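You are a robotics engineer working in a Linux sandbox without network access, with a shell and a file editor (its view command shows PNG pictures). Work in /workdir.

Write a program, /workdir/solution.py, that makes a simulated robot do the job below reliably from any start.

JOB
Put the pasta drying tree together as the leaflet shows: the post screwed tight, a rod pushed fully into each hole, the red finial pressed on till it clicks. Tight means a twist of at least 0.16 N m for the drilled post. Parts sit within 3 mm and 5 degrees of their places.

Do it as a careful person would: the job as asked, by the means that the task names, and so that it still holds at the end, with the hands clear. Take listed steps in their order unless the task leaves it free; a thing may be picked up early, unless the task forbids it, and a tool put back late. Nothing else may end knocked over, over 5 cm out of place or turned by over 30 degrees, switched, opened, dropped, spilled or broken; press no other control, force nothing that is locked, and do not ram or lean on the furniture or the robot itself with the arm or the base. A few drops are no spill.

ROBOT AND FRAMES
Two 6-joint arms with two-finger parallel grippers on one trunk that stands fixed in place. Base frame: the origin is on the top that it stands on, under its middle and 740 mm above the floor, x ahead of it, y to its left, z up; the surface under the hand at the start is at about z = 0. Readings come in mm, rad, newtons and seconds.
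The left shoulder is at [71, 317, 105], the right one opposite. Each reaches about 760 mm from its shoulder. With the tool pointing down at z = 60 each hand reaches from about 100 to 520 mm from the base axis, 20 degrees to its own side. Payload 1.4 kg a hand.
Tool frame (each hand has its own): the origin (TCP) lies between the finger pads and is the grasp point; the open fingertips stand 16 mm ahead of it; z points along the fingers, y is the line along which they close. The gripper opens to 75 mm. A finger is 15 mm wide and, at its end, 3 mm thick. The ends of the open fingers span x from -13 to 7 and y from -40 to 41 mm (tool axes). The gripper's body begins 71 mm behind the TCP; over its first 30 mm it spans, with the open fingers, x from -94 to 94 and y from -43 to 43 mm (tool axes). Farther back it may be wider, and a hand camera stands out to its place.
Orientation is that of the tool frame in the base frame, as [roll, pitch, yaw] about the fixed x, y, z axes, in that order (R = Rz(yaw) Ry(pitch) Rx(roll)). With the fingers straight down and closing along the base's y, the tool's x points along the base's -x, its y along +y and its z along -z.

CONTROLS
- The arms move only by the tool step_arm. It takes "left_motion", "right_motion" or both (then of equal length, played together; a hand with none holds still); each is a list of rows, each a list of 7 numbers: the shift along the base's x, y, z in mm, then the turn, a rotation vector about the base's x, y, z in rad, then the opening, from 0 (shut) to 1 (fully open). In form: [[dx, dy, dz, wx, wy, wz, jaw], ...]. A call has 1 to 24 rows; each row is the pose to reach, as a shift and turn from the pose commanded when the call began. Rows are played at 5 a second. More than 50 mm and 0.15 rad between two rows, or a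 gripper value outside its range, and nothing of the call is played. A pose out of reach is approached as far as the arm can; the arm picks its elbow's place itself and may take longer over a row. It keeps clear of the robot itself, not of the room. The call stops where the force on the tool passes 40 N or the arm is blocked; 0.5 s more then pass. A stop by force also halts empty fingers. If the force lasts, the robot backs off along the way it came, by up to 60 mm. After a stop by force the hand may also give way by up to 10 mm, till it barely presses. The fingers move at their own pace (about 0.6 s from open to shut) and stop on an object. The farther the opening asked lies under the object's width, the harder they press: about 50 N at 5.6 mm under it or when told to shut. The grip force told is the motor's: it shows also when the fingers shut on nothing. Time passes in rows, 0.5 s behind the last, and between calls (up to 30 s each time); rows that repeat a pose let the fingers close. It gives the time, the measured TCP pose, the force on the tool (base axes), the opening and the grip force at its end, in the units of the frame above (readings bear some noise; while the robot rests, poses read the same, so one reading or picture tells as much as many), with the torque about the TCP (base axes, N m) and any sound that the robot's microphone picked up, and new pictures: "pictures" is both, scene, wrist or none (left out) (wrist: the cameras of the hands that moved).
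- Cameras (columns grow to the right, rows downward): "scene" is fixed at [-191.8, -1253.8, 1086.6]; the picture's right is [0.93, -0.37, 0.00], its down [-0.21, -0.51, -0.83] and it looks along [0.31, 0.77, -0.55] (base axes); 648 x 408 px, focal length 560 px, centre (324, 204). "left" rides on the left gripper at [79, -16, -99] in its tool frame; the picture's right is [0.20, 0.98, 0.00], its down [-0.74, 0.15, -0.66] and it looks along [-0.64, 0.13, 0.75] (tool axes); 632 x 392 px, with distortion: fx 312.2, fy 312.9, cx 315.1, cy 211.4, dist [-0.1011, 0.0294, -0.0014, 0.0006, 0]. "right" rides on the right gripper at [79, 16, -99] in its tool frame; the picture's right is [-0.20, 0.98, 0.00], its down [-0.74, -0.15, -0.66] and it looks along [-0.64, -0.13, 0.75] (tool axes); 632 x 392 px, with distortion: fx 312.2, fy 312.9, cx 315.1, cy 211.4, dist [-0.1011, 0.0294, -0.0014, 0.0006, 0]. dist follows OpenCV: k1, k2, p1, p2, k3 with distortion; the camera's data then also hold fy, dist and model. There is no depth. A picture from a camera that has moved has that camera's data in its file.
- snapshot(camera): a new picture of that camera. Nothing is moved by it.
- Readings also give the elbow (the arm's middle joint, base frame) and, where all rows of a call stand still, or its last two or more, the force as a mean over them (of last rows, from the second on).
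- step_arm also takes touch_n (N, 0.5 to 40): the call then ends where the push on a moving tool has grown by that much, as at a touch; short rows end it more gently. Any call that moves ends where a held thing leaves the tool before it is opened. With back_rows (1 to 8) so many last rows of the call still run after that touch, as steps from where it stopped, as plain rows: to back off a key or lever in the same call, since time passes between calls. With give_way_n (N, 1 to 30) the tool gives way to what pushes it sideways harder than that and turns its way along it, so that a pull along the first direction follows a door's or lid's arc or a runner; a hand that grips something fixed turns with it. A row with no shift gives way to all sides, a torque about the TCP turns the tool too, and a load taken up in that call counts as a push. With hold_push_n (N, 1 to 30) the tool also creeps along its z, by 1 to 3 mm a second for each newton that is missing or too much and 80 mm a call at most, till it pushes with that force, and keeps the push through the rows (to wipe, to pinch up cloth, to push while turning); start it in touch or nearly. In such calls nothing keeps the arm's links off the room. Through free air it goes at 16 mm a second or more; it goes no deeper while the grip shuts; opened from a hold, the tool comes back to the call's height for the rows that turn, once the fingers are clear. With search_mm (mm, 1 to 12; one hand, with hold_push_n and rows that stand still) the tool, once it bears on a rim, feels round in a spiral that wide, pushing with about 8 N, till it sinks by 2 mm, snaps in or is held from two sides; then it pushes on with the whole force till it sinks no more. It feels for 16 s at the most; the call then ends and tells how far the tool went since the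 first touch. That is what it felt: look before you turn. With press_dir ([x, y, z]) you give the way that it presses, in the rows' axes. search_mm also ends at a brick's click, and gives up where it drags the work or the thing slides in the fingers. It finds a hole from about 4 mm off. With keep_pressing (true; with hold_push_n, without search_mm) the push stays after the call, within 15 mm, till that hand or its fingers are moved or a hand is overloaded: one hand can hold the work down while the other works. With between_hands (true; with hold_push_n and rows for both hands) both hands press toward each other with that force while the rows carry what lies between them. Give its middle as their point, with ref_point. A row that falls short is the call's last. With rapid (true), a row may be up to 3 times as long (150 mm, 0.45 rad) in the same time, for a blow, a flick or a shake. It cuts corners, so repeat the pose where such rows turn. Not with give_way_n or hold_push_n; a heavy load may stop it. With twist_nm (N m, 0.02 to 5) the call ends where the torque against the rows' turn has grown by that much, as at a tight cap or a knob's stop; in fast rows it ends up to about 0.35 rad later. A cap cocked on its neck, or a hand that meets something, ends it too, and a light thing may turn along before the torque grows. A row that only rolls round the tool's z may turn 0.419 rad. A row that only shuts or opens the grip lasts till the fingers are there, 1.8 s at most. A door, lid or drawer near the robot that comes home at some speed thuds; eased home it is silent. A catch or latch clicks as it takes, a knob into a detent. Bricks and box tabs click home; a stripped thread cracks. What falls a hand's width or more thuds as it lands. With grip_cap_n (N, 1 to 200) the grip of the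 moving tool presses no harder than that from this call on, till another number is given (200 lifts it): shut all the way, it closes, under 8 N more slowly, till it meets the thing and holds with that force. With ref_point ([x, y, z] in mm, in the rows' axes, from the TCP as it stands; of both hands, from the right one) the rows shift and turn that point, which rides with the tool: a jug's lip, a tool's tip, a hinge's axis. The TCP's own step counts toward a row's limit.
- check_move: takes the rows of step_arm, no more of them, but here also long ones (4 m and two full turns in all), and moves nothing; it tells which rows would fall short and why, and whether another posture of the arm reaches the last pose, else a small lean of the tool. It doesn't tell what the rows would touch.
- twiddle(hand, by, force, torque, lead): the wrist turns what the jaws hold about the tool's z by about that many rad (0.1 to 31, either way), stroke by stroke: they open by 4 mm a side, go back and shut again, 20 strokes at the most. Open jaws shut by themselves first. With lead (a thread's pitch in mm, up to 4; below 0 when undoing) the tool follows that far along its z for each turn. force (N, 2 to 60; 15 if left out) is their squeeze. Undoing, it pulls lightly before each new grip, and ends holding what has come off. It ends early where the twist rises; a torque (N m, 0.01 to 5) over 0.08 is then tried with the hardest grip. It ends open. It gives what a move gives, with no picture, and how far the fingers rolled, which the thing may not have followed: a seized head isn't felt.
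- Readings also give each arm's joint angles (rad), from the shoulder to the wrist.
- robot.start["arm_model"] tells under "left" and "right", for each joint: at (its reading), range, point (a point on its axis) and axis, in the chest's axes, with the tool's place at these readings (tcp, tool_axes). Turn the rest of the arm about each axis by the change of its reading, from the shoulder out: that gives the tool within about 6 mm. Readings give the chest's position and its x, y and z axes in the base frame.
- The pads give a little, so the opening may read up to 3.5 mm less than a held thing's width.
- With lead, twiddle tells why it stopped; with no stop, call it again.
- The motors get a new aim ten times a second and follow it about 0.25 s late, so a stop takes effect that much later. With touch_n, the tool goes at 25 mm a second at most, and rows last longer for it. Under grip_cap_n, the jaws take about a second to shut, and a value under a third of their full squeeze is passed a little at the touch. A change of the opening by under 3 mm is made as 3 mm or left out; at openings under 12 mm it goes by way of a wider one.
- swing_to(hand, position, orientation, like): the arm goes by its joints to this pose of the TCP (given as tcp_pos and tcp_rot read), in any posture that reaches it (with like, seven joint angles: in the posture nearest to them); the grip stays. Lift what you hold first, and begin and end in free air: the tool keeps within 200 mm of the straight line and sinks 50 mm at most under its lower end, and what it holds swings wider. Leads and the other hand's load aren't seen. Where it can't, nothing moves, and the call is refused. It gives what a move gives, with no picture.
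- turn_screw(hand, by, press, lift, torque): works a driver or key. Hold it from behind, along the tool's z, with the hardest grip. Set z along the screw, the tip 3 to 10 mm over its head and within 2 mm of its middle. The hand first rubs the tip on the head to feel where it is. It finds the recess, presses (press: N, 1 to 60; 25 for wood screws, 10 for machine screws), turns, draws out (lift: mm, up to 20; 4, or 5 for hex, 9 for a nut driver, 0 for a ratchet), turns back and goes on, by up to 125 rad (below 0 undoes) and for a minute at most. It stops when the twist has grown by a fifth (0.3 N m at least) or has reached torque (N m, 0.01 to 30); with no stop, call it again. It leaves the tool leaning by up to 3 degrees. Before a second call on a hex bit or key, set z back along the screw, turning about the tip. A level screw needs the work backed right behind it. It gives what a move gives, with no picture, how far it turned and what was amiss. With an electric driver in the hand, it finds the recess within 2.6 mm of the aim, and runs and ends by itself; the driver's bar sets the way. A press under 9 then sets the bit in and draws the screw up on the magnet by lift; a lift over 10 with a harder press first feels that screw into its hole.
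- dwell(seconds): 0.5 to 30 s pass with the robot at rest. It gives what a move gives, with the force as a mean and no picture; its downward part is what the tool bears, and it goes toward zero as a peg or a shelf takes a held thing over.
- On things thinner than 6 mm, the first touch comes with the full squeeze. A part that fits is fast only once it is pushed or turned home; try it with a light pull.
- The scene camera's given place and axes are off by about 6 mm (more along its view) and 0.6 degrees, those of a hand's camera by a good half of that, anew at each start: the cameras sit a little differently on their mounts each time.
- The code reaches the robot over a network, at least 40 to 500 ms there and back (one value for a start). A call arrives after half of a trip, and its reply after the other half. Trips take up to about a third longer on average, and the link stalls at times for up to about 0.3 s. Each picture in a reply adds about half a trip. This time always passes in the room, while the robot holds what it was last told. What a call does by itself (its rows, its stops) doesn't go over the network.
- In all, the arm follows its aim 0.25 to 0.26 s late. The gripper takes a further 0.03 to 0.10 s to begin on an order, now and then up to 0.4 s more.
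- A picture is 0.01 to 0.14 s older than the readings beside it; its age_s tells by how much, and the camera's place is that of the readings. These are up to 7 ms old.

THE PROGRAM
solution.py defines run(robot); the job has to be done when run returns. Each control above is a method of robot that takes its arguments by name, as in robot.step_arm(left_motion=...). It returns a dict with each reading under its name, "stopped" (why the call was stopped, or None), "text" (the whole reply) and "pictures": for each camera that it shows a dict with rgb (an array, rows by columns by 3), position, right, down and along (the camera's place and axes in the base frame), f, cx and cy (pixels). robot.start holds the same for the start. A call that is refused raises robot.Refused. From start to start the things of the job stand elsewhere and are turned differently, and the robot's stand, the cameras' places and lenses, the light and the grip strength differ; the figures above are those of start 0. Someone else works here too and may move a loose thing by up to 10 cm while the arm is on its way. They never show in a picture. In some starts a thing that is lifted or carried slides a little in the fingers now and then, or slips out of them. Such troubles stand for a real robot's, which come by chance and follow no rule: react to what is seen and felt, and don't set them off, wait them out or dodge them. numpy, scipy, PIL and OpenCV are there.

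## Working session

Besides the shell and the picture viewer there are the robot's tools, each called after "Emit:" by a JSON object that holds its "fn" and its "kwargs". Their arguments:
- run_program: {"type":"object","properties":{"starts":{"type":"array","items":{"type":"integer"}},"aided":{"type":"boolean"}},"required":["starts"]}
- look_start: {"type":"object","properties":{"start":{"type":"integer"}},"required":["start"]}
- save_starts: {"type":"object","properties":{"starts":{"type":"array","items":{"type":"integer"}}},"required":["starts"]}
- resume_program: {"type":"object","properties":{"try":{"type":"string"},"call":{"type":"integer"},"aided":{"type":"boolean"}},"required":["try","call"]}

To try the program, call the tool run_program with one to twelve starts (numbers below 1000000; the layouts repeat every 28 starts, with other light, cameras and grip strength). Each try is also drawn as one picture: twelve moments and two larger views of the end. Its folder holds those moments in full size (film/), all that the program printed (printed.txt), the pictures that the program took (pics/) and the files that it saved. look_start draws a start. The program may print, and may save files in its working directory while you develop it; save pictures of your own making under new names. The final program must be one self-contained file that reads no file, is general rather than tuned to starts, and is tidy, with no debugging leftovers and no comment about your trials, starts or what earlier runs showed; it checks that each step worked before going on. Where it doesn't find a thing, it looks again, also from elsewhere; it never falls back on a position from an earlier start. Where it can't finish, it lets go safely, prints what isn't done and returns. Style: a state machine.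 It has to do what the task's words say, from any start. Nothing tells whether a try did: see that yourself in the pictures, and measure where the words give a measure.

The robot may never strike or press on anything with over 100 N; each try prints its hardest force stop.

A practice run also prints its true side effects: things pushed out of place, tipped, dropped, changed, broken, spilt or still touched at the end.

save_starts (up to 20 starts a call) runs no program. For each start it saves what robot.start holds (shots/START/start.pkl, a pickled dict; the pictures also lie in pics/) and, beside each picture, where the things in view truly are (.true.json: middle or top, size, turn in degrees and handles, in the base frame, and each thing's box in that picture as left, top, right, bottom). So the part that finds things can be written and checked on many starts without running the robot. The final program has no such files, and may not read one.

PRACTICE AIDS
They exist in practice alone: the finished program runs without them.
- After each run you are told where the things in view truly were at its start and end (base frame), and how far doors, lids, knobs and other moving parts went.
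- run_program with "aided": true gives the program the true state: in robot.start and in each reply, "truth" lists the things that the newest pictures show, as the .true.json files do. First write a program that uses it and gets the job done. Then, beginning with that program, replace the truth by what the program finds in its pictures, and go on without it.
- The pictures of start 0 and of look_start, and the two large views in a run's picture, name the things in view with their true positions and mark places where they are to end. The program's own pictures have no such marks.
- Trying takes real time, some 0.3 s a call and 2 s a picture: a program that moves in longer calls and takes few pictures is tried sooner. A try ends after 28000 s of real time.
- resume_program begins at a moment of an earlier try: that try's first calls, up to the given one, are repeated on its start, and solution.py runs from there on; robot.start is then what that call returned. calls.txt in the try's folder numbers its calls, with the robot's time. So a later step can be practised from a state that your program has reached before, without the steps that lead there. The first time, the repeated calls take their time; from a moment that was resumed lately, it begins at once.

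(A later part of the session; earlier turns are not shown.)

```bash
cd /workdir && wc -l src/*.py && cat src/i_job.py
```

```text
   213 src/a_geom.py
   286 src/b_model.py
   235 src/c_motion.py
    35 src/d_survey.py
   632 src/e_vision.py
   164 src/f_world.py
   286 src/g_hands.py
   218 src/h_tree.py
   611 src/i_job.py
  2680 total


# -------------------------------------------------------------------- the job

SITE_NEAR, SITE_FAR = np.array([325.0, 100.0]), np.array([370.0, 170.0])
THREAD_TURN, FREE_DEPTH, PATIENCE, MOST_STEPS = 1100 * DEG, 4.0, 7, 300


def foot_capsules(T):
    return [moved_capsule(T, capsule([x, -y, -12], [x, y, -12], 12))
            for x, y in (FOOT_RADIUS - 10) * ring(20)[:10, :2]]


class Job(TreeWork):
    """The state machine: each state is a method that returns the next state."""

    def __init__(self, robot):
        super().__init__(robot)
        self.foot = self.site = self.finial = self.around = self.entry = self.needed = None
        self.rods, self.last_seen = [], np.array([330.0, 0, 0])
        self.standing = self.retightened = self.heard = self.clicked = False
        self.screwed = self.allowed = 0.0
        self.setbacks = collections.Counter()

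    def neighbours(self):
        things = [c for rod in self.rods for c in ROD.capsules(rod)] + foot_capsules(self.post if self.standing else self.foot)
        return things + ([] if self.finial is None else FINIAL.capsules(self.finial))

    def downward(self, T):
        """The way around a lying cylinder that points down."""
        return heading(-self.world.up @ T[:3, :3])

    def best_rods(self, views):
        rods = sorted(find_rods(views), key=lambda rod: -rod.share)
        return [rod.T for rod in rods[:HOLES - self.filled]]

    def survey(self):
        shots = survey(self.rig)
        sightings, spots = calibrate({hand: arm.model for hand, arm in self.arms.items()}, shots)
        if sightings.min() < 100:
            raise Trouble("the cameras show too little to measure the arms by")
        self.rig.take(self.rig.reply)
        views, world = [shot[3] for shot in shots], self.world
        world.up = upright(views)
        self.foot = (find_foot(views) or self.search(find_foot, self.last_seen)).T
        world.base = self.foot[:3, 3] - FOOT_HEIGHT * world.up
        world.clutter = clutter_spheres(spots, world.height(spots))
        post, ball = find_lying_post(views), find_ball(views)
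        self.post, self.finial, self.rods = post and post.T, ball and ball.T, self.best_rods(views)
        #: say('  found', post is not None, ball is not None, len(self.rods), sightings)
        return self.fetch_post

    def next_task(self):
        """The state that follows from how far the job has come."""
        if not self.standing:
            return self.set_post if self.carrier(POST) else self.fetch_post
        if not self.tight:
            return self.screw_post
        if self.filled < HOLES:
            return self.turn_tree if self.proud is None else self.check_rod
        if not self.retightened:
            return self.retighten
        if not self.crowned:
            return self.pass_finial if self.carrier(FINIAL) else self.fetch_finial
        return self.finish if self.clicked else self.press_finial

    # The post

    def fetch_post(self):
        if self.post is None:
            self.post = self.search(find_lying_post, self.last_seen).T
        T, self.post, self.last_seen = self.post, None, apply(self.post, EZ * 150)
        self.world.things["loose post"] = POST.capsules(T)
        grasps = [Grasp(abs(along - 150) / 60 + abs(lean) + abs(pitch - 0.1),
                        crosswise(along, self.downward(T) + lean, pitch, 0), -65 * EZ, POST_JAW)
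                  for along in (120, 150, 180) for lean in (0, -0.3, 0.3, -0.6, 0.6) for pitch in (-0.1, 0.1, 0.3, 0.5)]
        plans = [(self.plan_pick(hand, POST, T, grasps, self.neighbours()), hand) for hand in HANDS]
        plans = [(grasp.cost + abs(norm(self.foot[:3, 3] - ARM_BASE[hand]) - 430) / 150, grasp, hand) for grasp, hand in plans if grasp]
        if not plans:
            raise Trouble("the post is out of reach")
        _, grasp, hand = min(plans, key=lambda plan: plan[0])
        self.pick(hand, Body(BARE_POST, T, [3, 3, 3, 0.02, 0.02, 0.1], EZ * 150), POST, grasp)
        return self.set_post

    def set_post(self):
        """Stands the post on the foot's stud."""
        hand, world, up = self.carrier(POST), self.world, self.world.up
        arm = self.arms[hand]

        def over(height, turn):
            return pose(frame_along(up) @ rot(EZ * turn), self.foot[:3, 3] + up * height) @ inv(arm.grip)

        def ease(turn):
            T = over(0, turn)
            paths = [world.approach(hand, T, back, 10, 0.1, held=NOTHING, other=NOTHING, floor=25)
                     for back in (45 * up @ T[:3, :3], POST_BACK)]
            return sum(-9 if path is None else slack(path).min() - 0.3 * abs(path[0, 4]) for path in paths)

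        def watch(athwart):
            return self.look_at(OTHER[hand], np.vstack([apply(self.foot, 70 * ring(6)), self.foot[:3, 3] + 130 * up]), 230,
                                lambda o: 2 * abs(elevation(o) - 0.5) + 1.5 * abs(unit(o[:2]) @ unit(athwart[:2])))

        def measure():
            post, foot = self.in_hand(hand), Body(FOOT, self.foot, [5, 5, 2.5, 0.005, 0.005, 0])
            views, high = [self.look(OTHER[hand])], (post.T - foot.T)[:3, 3] @ up > STUD_LENGTH + 12
            if high:
                views.append(watch(views[0].eye - foot.T[:3, 3]))
            else:
                post.spread[2] = foot.spread[2] = 0.2
            fit_widely([foot, post, trusted(self.look(hand))] + [loose(view) for view in views], (12, 8, 4, 2, 1.5), ROUND_ABOUT)
            if not foot.plain(0.5):
                self.foot = self.search(find_foot, self.foot[:3, 3]).T
                raise Trouble("the foot isn't where it was")
            if not post.plain():
                raise Trouble("the post isn't seen in the hand")
            grip = inv(arm.pose) @ post.T
            if high:
                arm.carry(POST, grip)
                self.foot = pose(self.foot[:3, :3], foot.T[:3, 3])
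            #: V > 1 and say('   post', high, post.T[:3, 3], foot.T[:3, 3], *[t[1] for t in last_true(self, 'post', 'foot')])
            self.post = pose(self.stood_up(post.T)[:3, :3], foot.T[:3, 3])
            return shifted(self.post, up * STUD_LENGTH) @ inv(grip), up, grip[:3, 3]

        self.stand_aside(OTHER[hand])
        self.go(hand, world.reach(hand, over(40, max(np.arange(0, 360, 10) * DEG, key=ease))), floor=35)
        watch(arm.pose[:3, 1])
        self.enter(hand, measure, (4.5, 4.5, 4.5))
        self.standing, self.screwed = True, 0.0
        self.place_tree(self.post)
        self.leave(hand, Grasp(0, None, POST_BACK, POST_JAW))
        self.holder = nearer_hand(self.post[:3, 3])
        self.pusher, mirror = OTHER[self.holder], [1, SIDE[self.holder]]
        self.site = np.clip(self.post[:2, 3] * mirror, SITE_NEAR, SITE_FAR) * mirror
        return self.screw_post

    def to_site(self, most):
        """A step of at most this length towards the place where both arms can work on the tree."""
        away = np.r_[self.site - self.post[:2, 3], 0]
        return unit(away) * min(norm(away), most)

    def screw_post(self):
        """Turns the post till it drags the pressed-down foot round, which takes well over the twist asked for.

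        If glare hides the foot's grain, it turns far longer than the thread is."""
        hand, (turn, (height, yaw, pitch)) = self.best_stroke(np.pi, self.to_site(12))
        self.stand_aside(hand)
        self.withdraw(OTHER[hand])
        for share in (0.65, 0.5, 0.35, 0.2):
            poses = [on_post(self.post, height, yaw - turn * (0.5 + t), pitch) for t in np.linspace(-share, share, 8)]
            watch = self.watching_place(OTHER[hand], poses, apply(self.post, FOOT_RADIUS * ring(8)), 250,
                                        lambda o: 2 * abs(elevation(o) - 0.7), ["post"])
            if watch is not None:
                break
        self.go(OTHER[hand], watch, OPEN)
        view = self.look(OTHER[hand])
        grain, press = None, 3.0
        for _ in range(30):
            post, foot = self.see_tree(view)
            before, grain = grain, foot_grain(view, foot.T, POST.capsules(post.T))
            if before is not None:
                dragged, match = grain_turn(before, grain)
                self.screwed += turn - dragged
                #: (V > 1 or dragged > 0.2) and say('  screwed', self.screwed / DEG, dragged / DEG, 'gap', (post.T - foot.T)[:3, 3] @ self.world.up, *[t[1:3] for t in last_true(self, 'post', 'foot')])
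                unseen = match < 0.5 and self.screwed > 2 * THREAD_TURN
                if unseen or dragged > 25 * DEG and (self.screwed > THREAD_TURN or press > 10):
                    self.tight = True
                    return self.find_tree
                press = press + 4 if dragged > 25 * DEG else 0.0 if self.screwed > 1.6 * THREAD_TURN else press
            turn, place = self.plan_stroke(hand, np.pi, self.to_site(12), True) or (0, None)
            if not turn:
                raise Trouble("no room to turn the post")
            self.stroke(hand, (turn, place), press, self.to_site(12))
            view = self.look(OTHER[hand])
        raise Trouble("the post doesn't get tight")

    def find_tree(self):
        """Looks at the tree afresh, to learn where it stands and how its holes are turned."""
        self.stand_aside(self.holder)
        near = heading(ARM_BASE[self.pusher] - self.post[:3, 3]) + self.world.random.normal(0, 0.15)
        views = [self.look_at(self.pusher, apply(self.post, [EZ * 0, EZ * POST_LENGTH]), 330,
                              lambda o: 2 * angle(o, level(near + side) + 0.5 * EZ), ["post", "rods"]) for side in (-0.5, 0.5)]
        foot = find_foot(views) or self.search(find_foot, self.post[:3, 3])
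        self.foot, self.last_seen = foot.T, foot.T[:3, 3]
        self.place_tree(pose(self.post[:3, :3], foot.T[:3, 3]))
        if not self.tight and vote(views, apply(self.post, np.outer(range(60, 260, 10), EZ)), stained).mean() < 0.25:
            self.standing, self.post, self.world.things["post"] = False, None, []
        else:
            self.see_tree(*views, swing=np.pi * self.tight)
        return self.next_task()

    # The rods

    def turn_tree(self):
        """Slides and turns the tree till the next hole faces a way in which the arms are strong."""
        grip = inv(lengthwise(0).T)
        phases = SIDE[self.pusher] * np.arange(60, 140, 4) * DEG - self.filled * HOLE_STEP
        forces = [self.plan_push(pose(rot(EZ * phase), np.r_[self.site, self.post[2, 3]]), grip)[0] for phase in phases]
        goal = phases[ndimage.gaussian_filter1d(forces, 2.5, mode="constant").argmax()]
        for strokes in range(8):
            left = (heading(self.post[:3, 0]) - goal + 0.5) % (2 * np.pi) - 0.5
            away = self.to_site(40)
            #: V > 1 and say('  left', left / DEG, away, max(forces), *[t[1:3] for t in last_true(self, 'post', 'foot')])
            if abs(left) < 0.08 and norm(away) < 14:
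                break
            self.shift_tree(left, away)
        for hand in HANDS:
            self.withdraw(hand)
        return self.find_tree if strokes > 2 else self.pass_rod if self.carrier(ROD) else self.fetch_rod

    def fetch_rod(self):
        if not self.rods:
            self.rods = self.search(self.best_rods, self.last_seen)
        plans, rods = [], self.rods
        for (i, T), hand in itertools.product(enumerate(rods), HANDS):
            grasps = [Grasp(abs(along) / 30 + 1.5 * abs(lean) + abs(pitch),
                            end @ crosswise(along, self.downward(T @ end) + lean, pitch, 7.5), -60 * EZ, ROD_JAW)
                      for end in (np.eye(4), FLIP) for along in (0, -20, 20, -55, 55)
                      for lean in (0, -0.2, 0.2, -0.4, 0.4) for pitch in (0, -0.25, 0.25, -0.5, 0.5)]
            self.rods = rods[:i] + rods[i + 1:]
            grasp = self.plan_pick(hand, ROD, T, grasps, self.neighbours())
            if grasp:
                plans.append((grasp.cost + 0.5 * (hand == self.pusher) + norm((T - self.post)[:3, 3]) / 1000, T, self.rods, hand, grasp))
        if not plans:
            self.rods = []
            raise Trouble("no rod is within reach")
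        _, T, self.rods, hand, grasp = min(plans, key=lambda plan: plan[0])
        self.last_seen = T[:3, 3]
        self.pick(hand, Body(ROD, T, [4, 1.5, 4, 0.01, 0.04, 0]), ROD, grasp)
        return self.pass_rod

    def pass_over(self, giver, offer, then):
        meeting = self.plan_meeting(giver, offer)
        if meeting is None:
            return self.grip_afresh
        self.hand_over(giver, *meeting)
        return then

    def pass_rod(self):
        """Passes the rod from hand to hand till the pusher has it lengthwise."""
        giver, random = self.carrier(ROD), self.world.random
        grip = self.arms[giver].grip
        if giver == self.pusher and abs(grip[2, 2]) > 0.9 and grip[2, 3] > 15:
            self.arms[giver].carry(ROD, grip @ FLIP if grip[2, 2] > 0 else grip)
            return self.hold_post

        def offer():
            end = FLIP if random.random() < 0.5 else np.eye(4)
            if giver == self.holder or random.random() < 0.5:
                grasp = lengthwise(random.uniform(0, 2 * np.pi))
            else:
                T = crosswise(random.choice([-60, 60]), random.uniform(0, 2 * np.pi), random.uniform(-0.5, 0.5), 4)
                grasp = Grasp(0.0, T, -50 * EZ, ROD_JAW)
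            return grasp._replace(T=end @ grasp.T, cost=0.5 * abs((grip @ end @ grasp.T)[1, 1]))

        return self.pass_over(giver, offer, self.pass_rod)

    def hold_post(self):
        grip = self.arms[self.pusher].grip if self.proud is None else inv(lengthwise(0, LONG_TAIL).T)
        self.allowed, place, self.around = self.plan_push(self.post, grip)
        #: V > 1 and say('  plan', self.allowed, np.array(place or 0), self.around, 'hole', heading((self.post @ hole_frame(self.filled))[:3, 2]) / DEG)
        if not self.allowed:
            raise Trouble("the next hole is out of reach")
        palm = self.world.body(self.holder, ik(self.holder, on_post(self.post, *place)), POST_JAW, NOTHING)
        if self.world.gaps(self.pusher, self.arms[self.pusher].q, other=palm, things={}, floor=0) < 25:
            self.stand_aside(self.pusher)
        self.grip_post(self.holder, *place)
        return self.start_rod if self.proud is None else self.regrip_rod

    def start_rod(self):
        """Sets the rod's tip into the mouth of the next hole."""
        hand, k = self.pusher, self.filled
        arm, grips = self.arms[hand], []
        ready = seated_rod(k, HOLE_DEPTH) @ pose(rot(EZ * self.around))

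        def measure():
            view, rod, bodies = self.look(hand), self.in_hand(hand), self.tree_bodies(0.03)
            fit_together([rod, trusted(view)], (16, 7, 3, 1.5))
            if hand not in self.rig.touching:
< truncated lines 290-336 >
...= norm(across(tool[:3, 3] + axes @ tip - point, out))
            #: LOG.append('%.0f:%.0f' % (force, first + (point - apply(tool, tip)) @ out) + ('(%.0f)' % astray) * int(astray > 4))
            if astray > 15:
                break
            before, depth = depth, first + (point - apply(tool, tip)) @ out
            if sliding or depth > first + 7:
                sliding, self.proud, pusher.grasp = sliding or force, max(HOLE_DEPTH - depth, 0), lengthwise(0, LONG_TAIL)
                self.needed = sliding
                pusher.carry()
            utmost = min(1.4 * self.allowed, HARDEST_HEAVE) if sliding else self.allowed
            home = depth > HOLE_DEPTH - 4 and depth - before < 2.5 and force >= sliding + 3
            if home or depth > HOLE_DEPTH + 6 or depth - before < 0.5 and force >= utmost:
                break
            if depth - before < 7:
                force = min(force + 3, utmost)
        #: say('  push', *LOG, 'H', (holder.pose - fk(self.holder, held))[:3, 3]); LOG.clear()
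        if not sliding:
            self.rig.lean(pushes(3.0))
            raise Trouble("the rod doesn't go in")
        self.rig.relax(*HANDS)
        self.let_go(self.pusher)
        self.withdraw(self.pusher)
        self.let_go(self.holder)
        return self.check_rod

    def see_rod(self, view):
        """Fits the tree with the rod that sticks in the next hole.

        Returns the post's pose, the rod's as if it were home, and how far it stands out; None for what doesn't show."""
        bodies, halfway = self.tree_bodies(), 14.0
        rod = Body(ROD_SIDES, self.post @ seated_rod(self.filled, halfway), [0.3, 0.3, 0, 0.03, 0.03, 0], -EZ * 74, carrier=bodies[0])
        fit_together(bodies + [rod, trusted(view)], (12, 6, 3, 2, 1.5))
        if not bodies[0].plain(0.5):
            raise Trouble("the tree isn't where it was")
        if not shows_rod(view, rod.T):
            return bodies[0].T, None, None
        screens = view.screens + [c for body in bodies for c in body.part.capsules(body.T)]
        points, normal, offset, distinct = end_offsets(view, rod.T, 20, screens)
        slides, proud = np.arange(-60, 61), None
        if rod.plain(0.4, 10) and (distinct > 0.5).any():
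            moves = (view.project(points[0] + np.outer(slides, rod.T[:3, 2])) - view.project(points[0])) @ normal[0]
            proud = halfway + np.interp(offset[0], moves, slides)
        return bodies[0].T, backed(rod.T, halfway), proud

    def check_rod(self):
        """Looks from the side at how far the rod stands out, till two looks, or one and the push, agree on whether it is home."""
        self.place_tree(self.post)
        T = self.post @ seated_rod(self.filled, self.proud)
        told, sightings = [self.proud], 0
        for rise in (0.9, 0.4, 1.3, 0.7, 1.1):
            view = self.look_at(self.pusher, apply(T, np.outer([-80, 75, 90, 105], EZ)), 200,
                                lambda o: 3 * abs(o @ T[:3, 2]) + 1.5 * abs(elevation(o) - rise), ["rod", "post"])
            post, seated, proud = self.see_rod(view)
            sightings += seated is not None
            told += [] if proud is None or proud < -3.5 else [proud]
            home = np.array(told) < 3.2
            if max(home.sum(), (~home).sum()) > 1:
                break
        else:
            if not sightings:
                self.proud, self.last_seen = None, T[:3, 3]
            raise Trouble("the rod isn't seen in its hole")
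        #: say('  rod', _n(self.rig), self.filled, 'needed', self.needed, 'of', self.allowed, 'proud', np.array(told), rise, [round(norm(np.array(t[1])[:2] - p[1][:2]) - 74, 1) for t in last_true(self, 'rod') for p in last_true(self, 'post') if abs(t[1][2] - 136 - 18 * self.filled) < 8])
        if home.sum() > 1:
            self.filled, self.proud = self.filled + 1, None
        else:
            self.proud = np.median(told)
            self.setback("the rod stands out")
        self.place_tree(post)
        return self.next_task() if self.proud is None else self.hold_post

    def retighten(self):
        """Drags the pressed-down foot round once more, in case the work on the rods has eased the thread."""
        hand, plan = self.best_stroke(0.6, np.zeros(3))
        self.stand_aside(OTHER[hand])
        self.stroke(hand, plan, 3.0, np.zeros(3))
        self.retightened = True
        self.see_tree(self.look(hand), swing=0.6)
        return self.find_tree

    # The finial

    def fetch_finial(self):
        world = self.world
        if self.finial is None:
            self.finial = self.search(find_ball, self.last_seen).T
        centre, self.finial = self.finial[:3, 3], None
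        hand, self.last_seen = nearer_hand(centre), centre
        near = heading(ARM_BASE[hand] - centre) + world.random.normal(0, 0.2)
        ways = [level(near + side) + 0.55 * EZ for side in (-1.3, 0, 1.3)] + [EZ]
        views = [self.look_at(hand, centre + 20 * ring(4), 150, lambda o: 3 * angle(o, way)) for way in ways]
        ball = find_ball(views)
        if ball is None:
            raise Trouble("the finial isn't where it was")
        cameras = [loose(view) for view in views[:-1]] + [trusted(views[-1])]
        fit_together([ball] + cameras, (4, 3, 2))
        T = with_collar([camera.views[0] for camera in cameras], ball.T[:3, 3]).T
        #: say('  finial', T[:3, 3], 'tilt', angle(T[:3, 2], world.up) / DEG, last_true(self, 'finial'))
        grasps, direct = [], self.crowning_pitches(hand)
        for pitch in PITCHES:
            detour = (pitch not in direct) * min(1 + 2 * abs(wrap(pitch - GIVING_PITCH)), 2 + 2 * abs(pitch - UPRIGHT_PITCH))
            for around, skew in itertools.product(np.arange(0, 360, 6) * DEG, np.r_[0, 0, 0, np.arange(-5, 6) * 0.3]):
                grasp = on_finial(*world.random.uniform(-3, 3, 2) * DEG + [around, pitch], skew)
                x, y, z = world.up @ (T @ grasp.T)[:3, :3]
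                if z < -0.6 and abs(y) < 0.3:
                    grasps.append(grasp._replace(cost=detour + abs(x + 0.45) + 3 * abs(y) + 5 * abs(skew)))
        grasp = self.plan_pick(hand, FINIAL, T, grasps, self.neighbours())
        if grasp is None:
            if self.post[1, 3] * SIDE[hand] > 90:
                self.shift_tree(0.2, -45 * SIDE[hand] * EY)
            raise Trouble("the finial is out of reach")
        self.pick(hand, Body(FINIAL, T, [2, 2, 2, 0, 0, 0]), FINIAL, grasp)
        return self.pass_finial if abs(grasp.T[2, 1]) < 0.4 else self.grip_afresh

    def pass_finial(self):
        """Passes the finial from hand to hand till one has it by a grip with which it can set it on.

        Such a grip is best taken from a hand that holds it from below."""
        giver, random = self.carrier(FINIAL), self.world.random
        if self.plan_crown(giver, self.arms[giver].grip) is not None:
            return self.set_finial
        pitches = np.r_[self.crowning_pitches(OTHER[giver]), GIVING_PITCH + np.linspace(-0.25, 0.25, 4)]

        def offer():
            pitch = random.choice(pitches)
            return on_finial(random.choice([-1, 1]) * random.normal(np.pi / 2, 0.2), pitch)._replace(cost=3.0 * (pitch < -1))

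        return self.pass_over(giver, offer, self.pass_finial)

    def set_finial(self):
        """Sets the finial on the post's peg. Its place in the hand is measured while the post doesn't hide it.

        One camera tells distance poorly, so later tries aim a little nearer or farther."""
        hand, up = self.carrier(FINIAL), self.world.up
        arm, top, tries = self.arms[hand], EZ * (POST_LENGTH + PEG_LENGTH), collections.deque([-5, 0, 2.5, -2.5, 5])

        def measure():
            finial, bodies = self.in_hand(hand), self.tree_bodies()
            above = (finial.T[:3, 3] - apply(self.post, top)) @ up - COLLAR_END
            if above > 15:
                fit_widely([finial, trusted(self.look(hand))], (6, 3, 2, 1.5, 1), 4 * ring(6) @ frame_along(arm.pose[:3, 1]).T)
                if not finial.plain():
                    raise Trouble("the finial isn't seen in the hand")
                arm.carry(FINIAL, inv(arm.pose) @ finial.T)
                self.slide(hand, shifted(arm.pose, (10 - above) * up))
                tries.rotate(-1)
            fit_widely(bodies + [trusted(self.look(hand))], (10, 6, 3, 2, 1.5, 1), np.outer([-6, 6], up))
            if not bodies[0].plain():
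                raise Trouble("the post's top isn't seen")
            end, axes = apply(arm.grip, -EZ * COLLAR_END), turn_onto((arm.pose @ arm.grip)[:3, 2], up) @ arm.pose[:3, :3]
            #: V > 1 and say('   finial', tries[0], end, angle(finial.T[:3, 2], up) / DEG, *[t[1:] for t in last_true(self, 'finial', 'post')])
            return pose(axes, apply(bodies[0].T, top) + tries[0] * np.cross(axes[:, 1], up) - axes @ end), up, end

        self.stand_aside(OTHER[hand])
        self.go(hand, self.world.reach(hand, shifted(self.plan_crown(hand, arm.grip), 40 * up)))
        self.enter(hand, measure, (5.0, 4.0, 3.0))
        self.crowned = True
        self.leave(hand, Grasp(0, None, 10 * up @ arm.pose[:3, :3] - 40 * EZ, FINIAL_JAW))
        self.withdraw(hand)
        return self.press_finial

    def see_finial(self, hand):
        """The finial's pose on the peg as this hand sees it, and how far it is from home."""
        bodies = self.tree_bodies()
        finial = Body(FINIAL, self.post @ CROWN @ pose(p=4 * EZ), [1, 1, 6, 0.05, 0.05, 0], carrier=bodies[0])
        fit_together([finial, trusted(self.look(hand)), loose(self.look(OTHER[hand]))] + bodies, (10, 6, 3, 2, 1.5, 1))
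        if bodies[0].plain(0.55) and vote([self.look(OTHER[hand])], apply(finial.T, 8 * ring(8)), red).mean() < 0.2:
            self.crowned, self.last_seen = False, self.post[:3, 3]
        if not (self.crowned and finial.plain() and bodies[0].plain(0.55)):
            raise Trouble("the finial isn't seen on the post")
        #: say('   gap', (inv(bodies[0].T @ CROWN) @ finial.T)[:3, 3], last_true(self, 'finial', 'post'))
        return finial.T, (inv(bodies[0].T @ CROWN) @ finial.T)[2, 3]

    def press_finial(self):
        """Presses on the finial with shut fingertips, harder and harder till it clicks."""
        self.place_tree(self.post)
        up, top = self.world.up, apply(self.post @ CROWN, EZ * (BALL_TOP + 4))
        most, hand, axes, tip = self.plan_press(top)
        #: say('   press', most, hand, tip)
        arm = self.arms[hand]
        self.stand_aside(OTHER[hand])
        self.go(hand, self.world.reach(hand, pose(axes, top + 25 * up - axes @ tip)), 0.0)
        poses = [shifted(arm.pose, -depth * up) for depth in (0, 70, 140)]
        self.go(OTHER[hand], self.watching_place(OTHER[hand], poses, top - np.outer([0, 35, 70], up), 230,
                                                 lambda o: 2 * abs(elevation(o) - 0.1), ["post", "finial"]), OPEN, False)
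        top = apply(self.see_finial(hand)[0], EZ * BALL_TOP)
        arm.bias = np.zeros(6)
        self.rig.creep(hand, pose(axes, top + 3 * up - axes @ tip), up, tip)
        self.rig.touching.add(hand)
        arm.grasp = Grasp(0, None, 25 * up @ axes, 0.0)
        self.rig.press(hand, -4 * up, [-3 * up], tip)
        for force in most * np.r_[np.linspace(0.3, 1, 6), 1.2, 1.4, 1.6]:
            q = ik(hand, pose(axes, top + up * ((apply(arm.pose, tip) - top) @ up) - axes @ tip))
            try:
                self.rig.jiggle([{hand: (q, -push * up, tip)} for push in (force, min(force, most))])
            finally:
                self.heard |= any(sound in self.rig.reply["text"] for sound in ("snap", "click"))
            #: say('   press', force, apply(arm.pose, tip) - top, extra(self.rig.reply))
            if self.heard:
                break
        self.rig.relax(hand)
        self.withdraw(hand)
        gap = self.see_finial(hand)[1]
        self.clicked, self.heard = gap < (2.5 if self.heard else 0.3), False
        if not self.clicked:
            raise Trouble("the finial doesn't click home")
        return self.finish

    # Trouble and the end

    def setback(self, why):
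        print(f"Trouble: {why}.")
        #: say('  TROUBLE', _n(self.rig), why, [(f.name, f.lineno) for f in traceback.extract_tb(getattr(why, '__traceback__', None))][1:])
        self.setbacks[self.stage()] += 1

    def stage(self):
        return self.standing, self.tight, self.filled, self.crowned

    def step(self, state):
        try:
            state = state()
        except (Trouble, self.rig.robot.Refused) as trouble:
            self.setback(trouble)
            state = self.recover
        return self.give_up if state and self.setbacks[self.stage()] > PATIENCE else state

    def free_hands(self):
        """Eases off, lets go of what isn't carried and backs away."""
        if self.rig.touching:
            self.rig.relax(*self.rig.touching)
        for hand in (self.pusher, self.holder):
            arm = self.arms[hand]
            if arm.part and not arm.holds(arm.part):
                self.last_seen = arm.pose[:3, 3]
                self.post = None if arm.part is POST else self.post
                arm.carry()
            if arm.grasp and not arm.part:
                self.let_go(hand)
            self.withdraw(hand)
        self.rig.touching.clear()

    def put_back(self):
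        for hand, arm in self.arms.items():
            if arm.part:
                self.post = self.post if self.standing else None
                self.lay_down(hand, self.neighbours())
                self.last_seen = arm.pose[:3, 3]

    def grip_afresh(self):
        self.setback("the grip is of no use")
        self.put_back()
        return self.next_task()

    def recover(self):
        self.free_hands()
        for hand in HANDS:
            self.rig.shake_down(hand)
        if self.setbacks[self.stage()] == 4:
            self.put_back()
        return self.survey if self.foot is None else self.find_tree if self.standing else self.next_task()

    def finish(self):
        for hand in HANDS:
            self.stand_aside(hand)
        print("The tree is put together.")

    def give_up(self):
        with contextlib.suppress(Trouble, self.rig.robot.Refused):
            self.free_hands()
        for hand in HANDS:
            with contextlib.suppress(Trouble, self.rig.robot.Refused):
                if self.arms[hand].part:
                    self.lay_down(hand, self.neighbours())
                self.stand_aside(hand)
        undone = [("the post isn't screwed tight", not self.tight), (f"{HOLES - self.filled} rods aren't in", self.filled < HOLES),
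                  ("the finial isn't pressed on", not self.clicked), ("the hands may not be clear", self.clicked)]
        print("Not done: " + "; ".join(text for text, true in undone if true) + ".")


def run(robot):
    job = Job(robot)
    state = job.survey
    for _ in range(MOST_STEPS):
        state = job.step(state)
        if state is None:
            return
    job.give_up()
```

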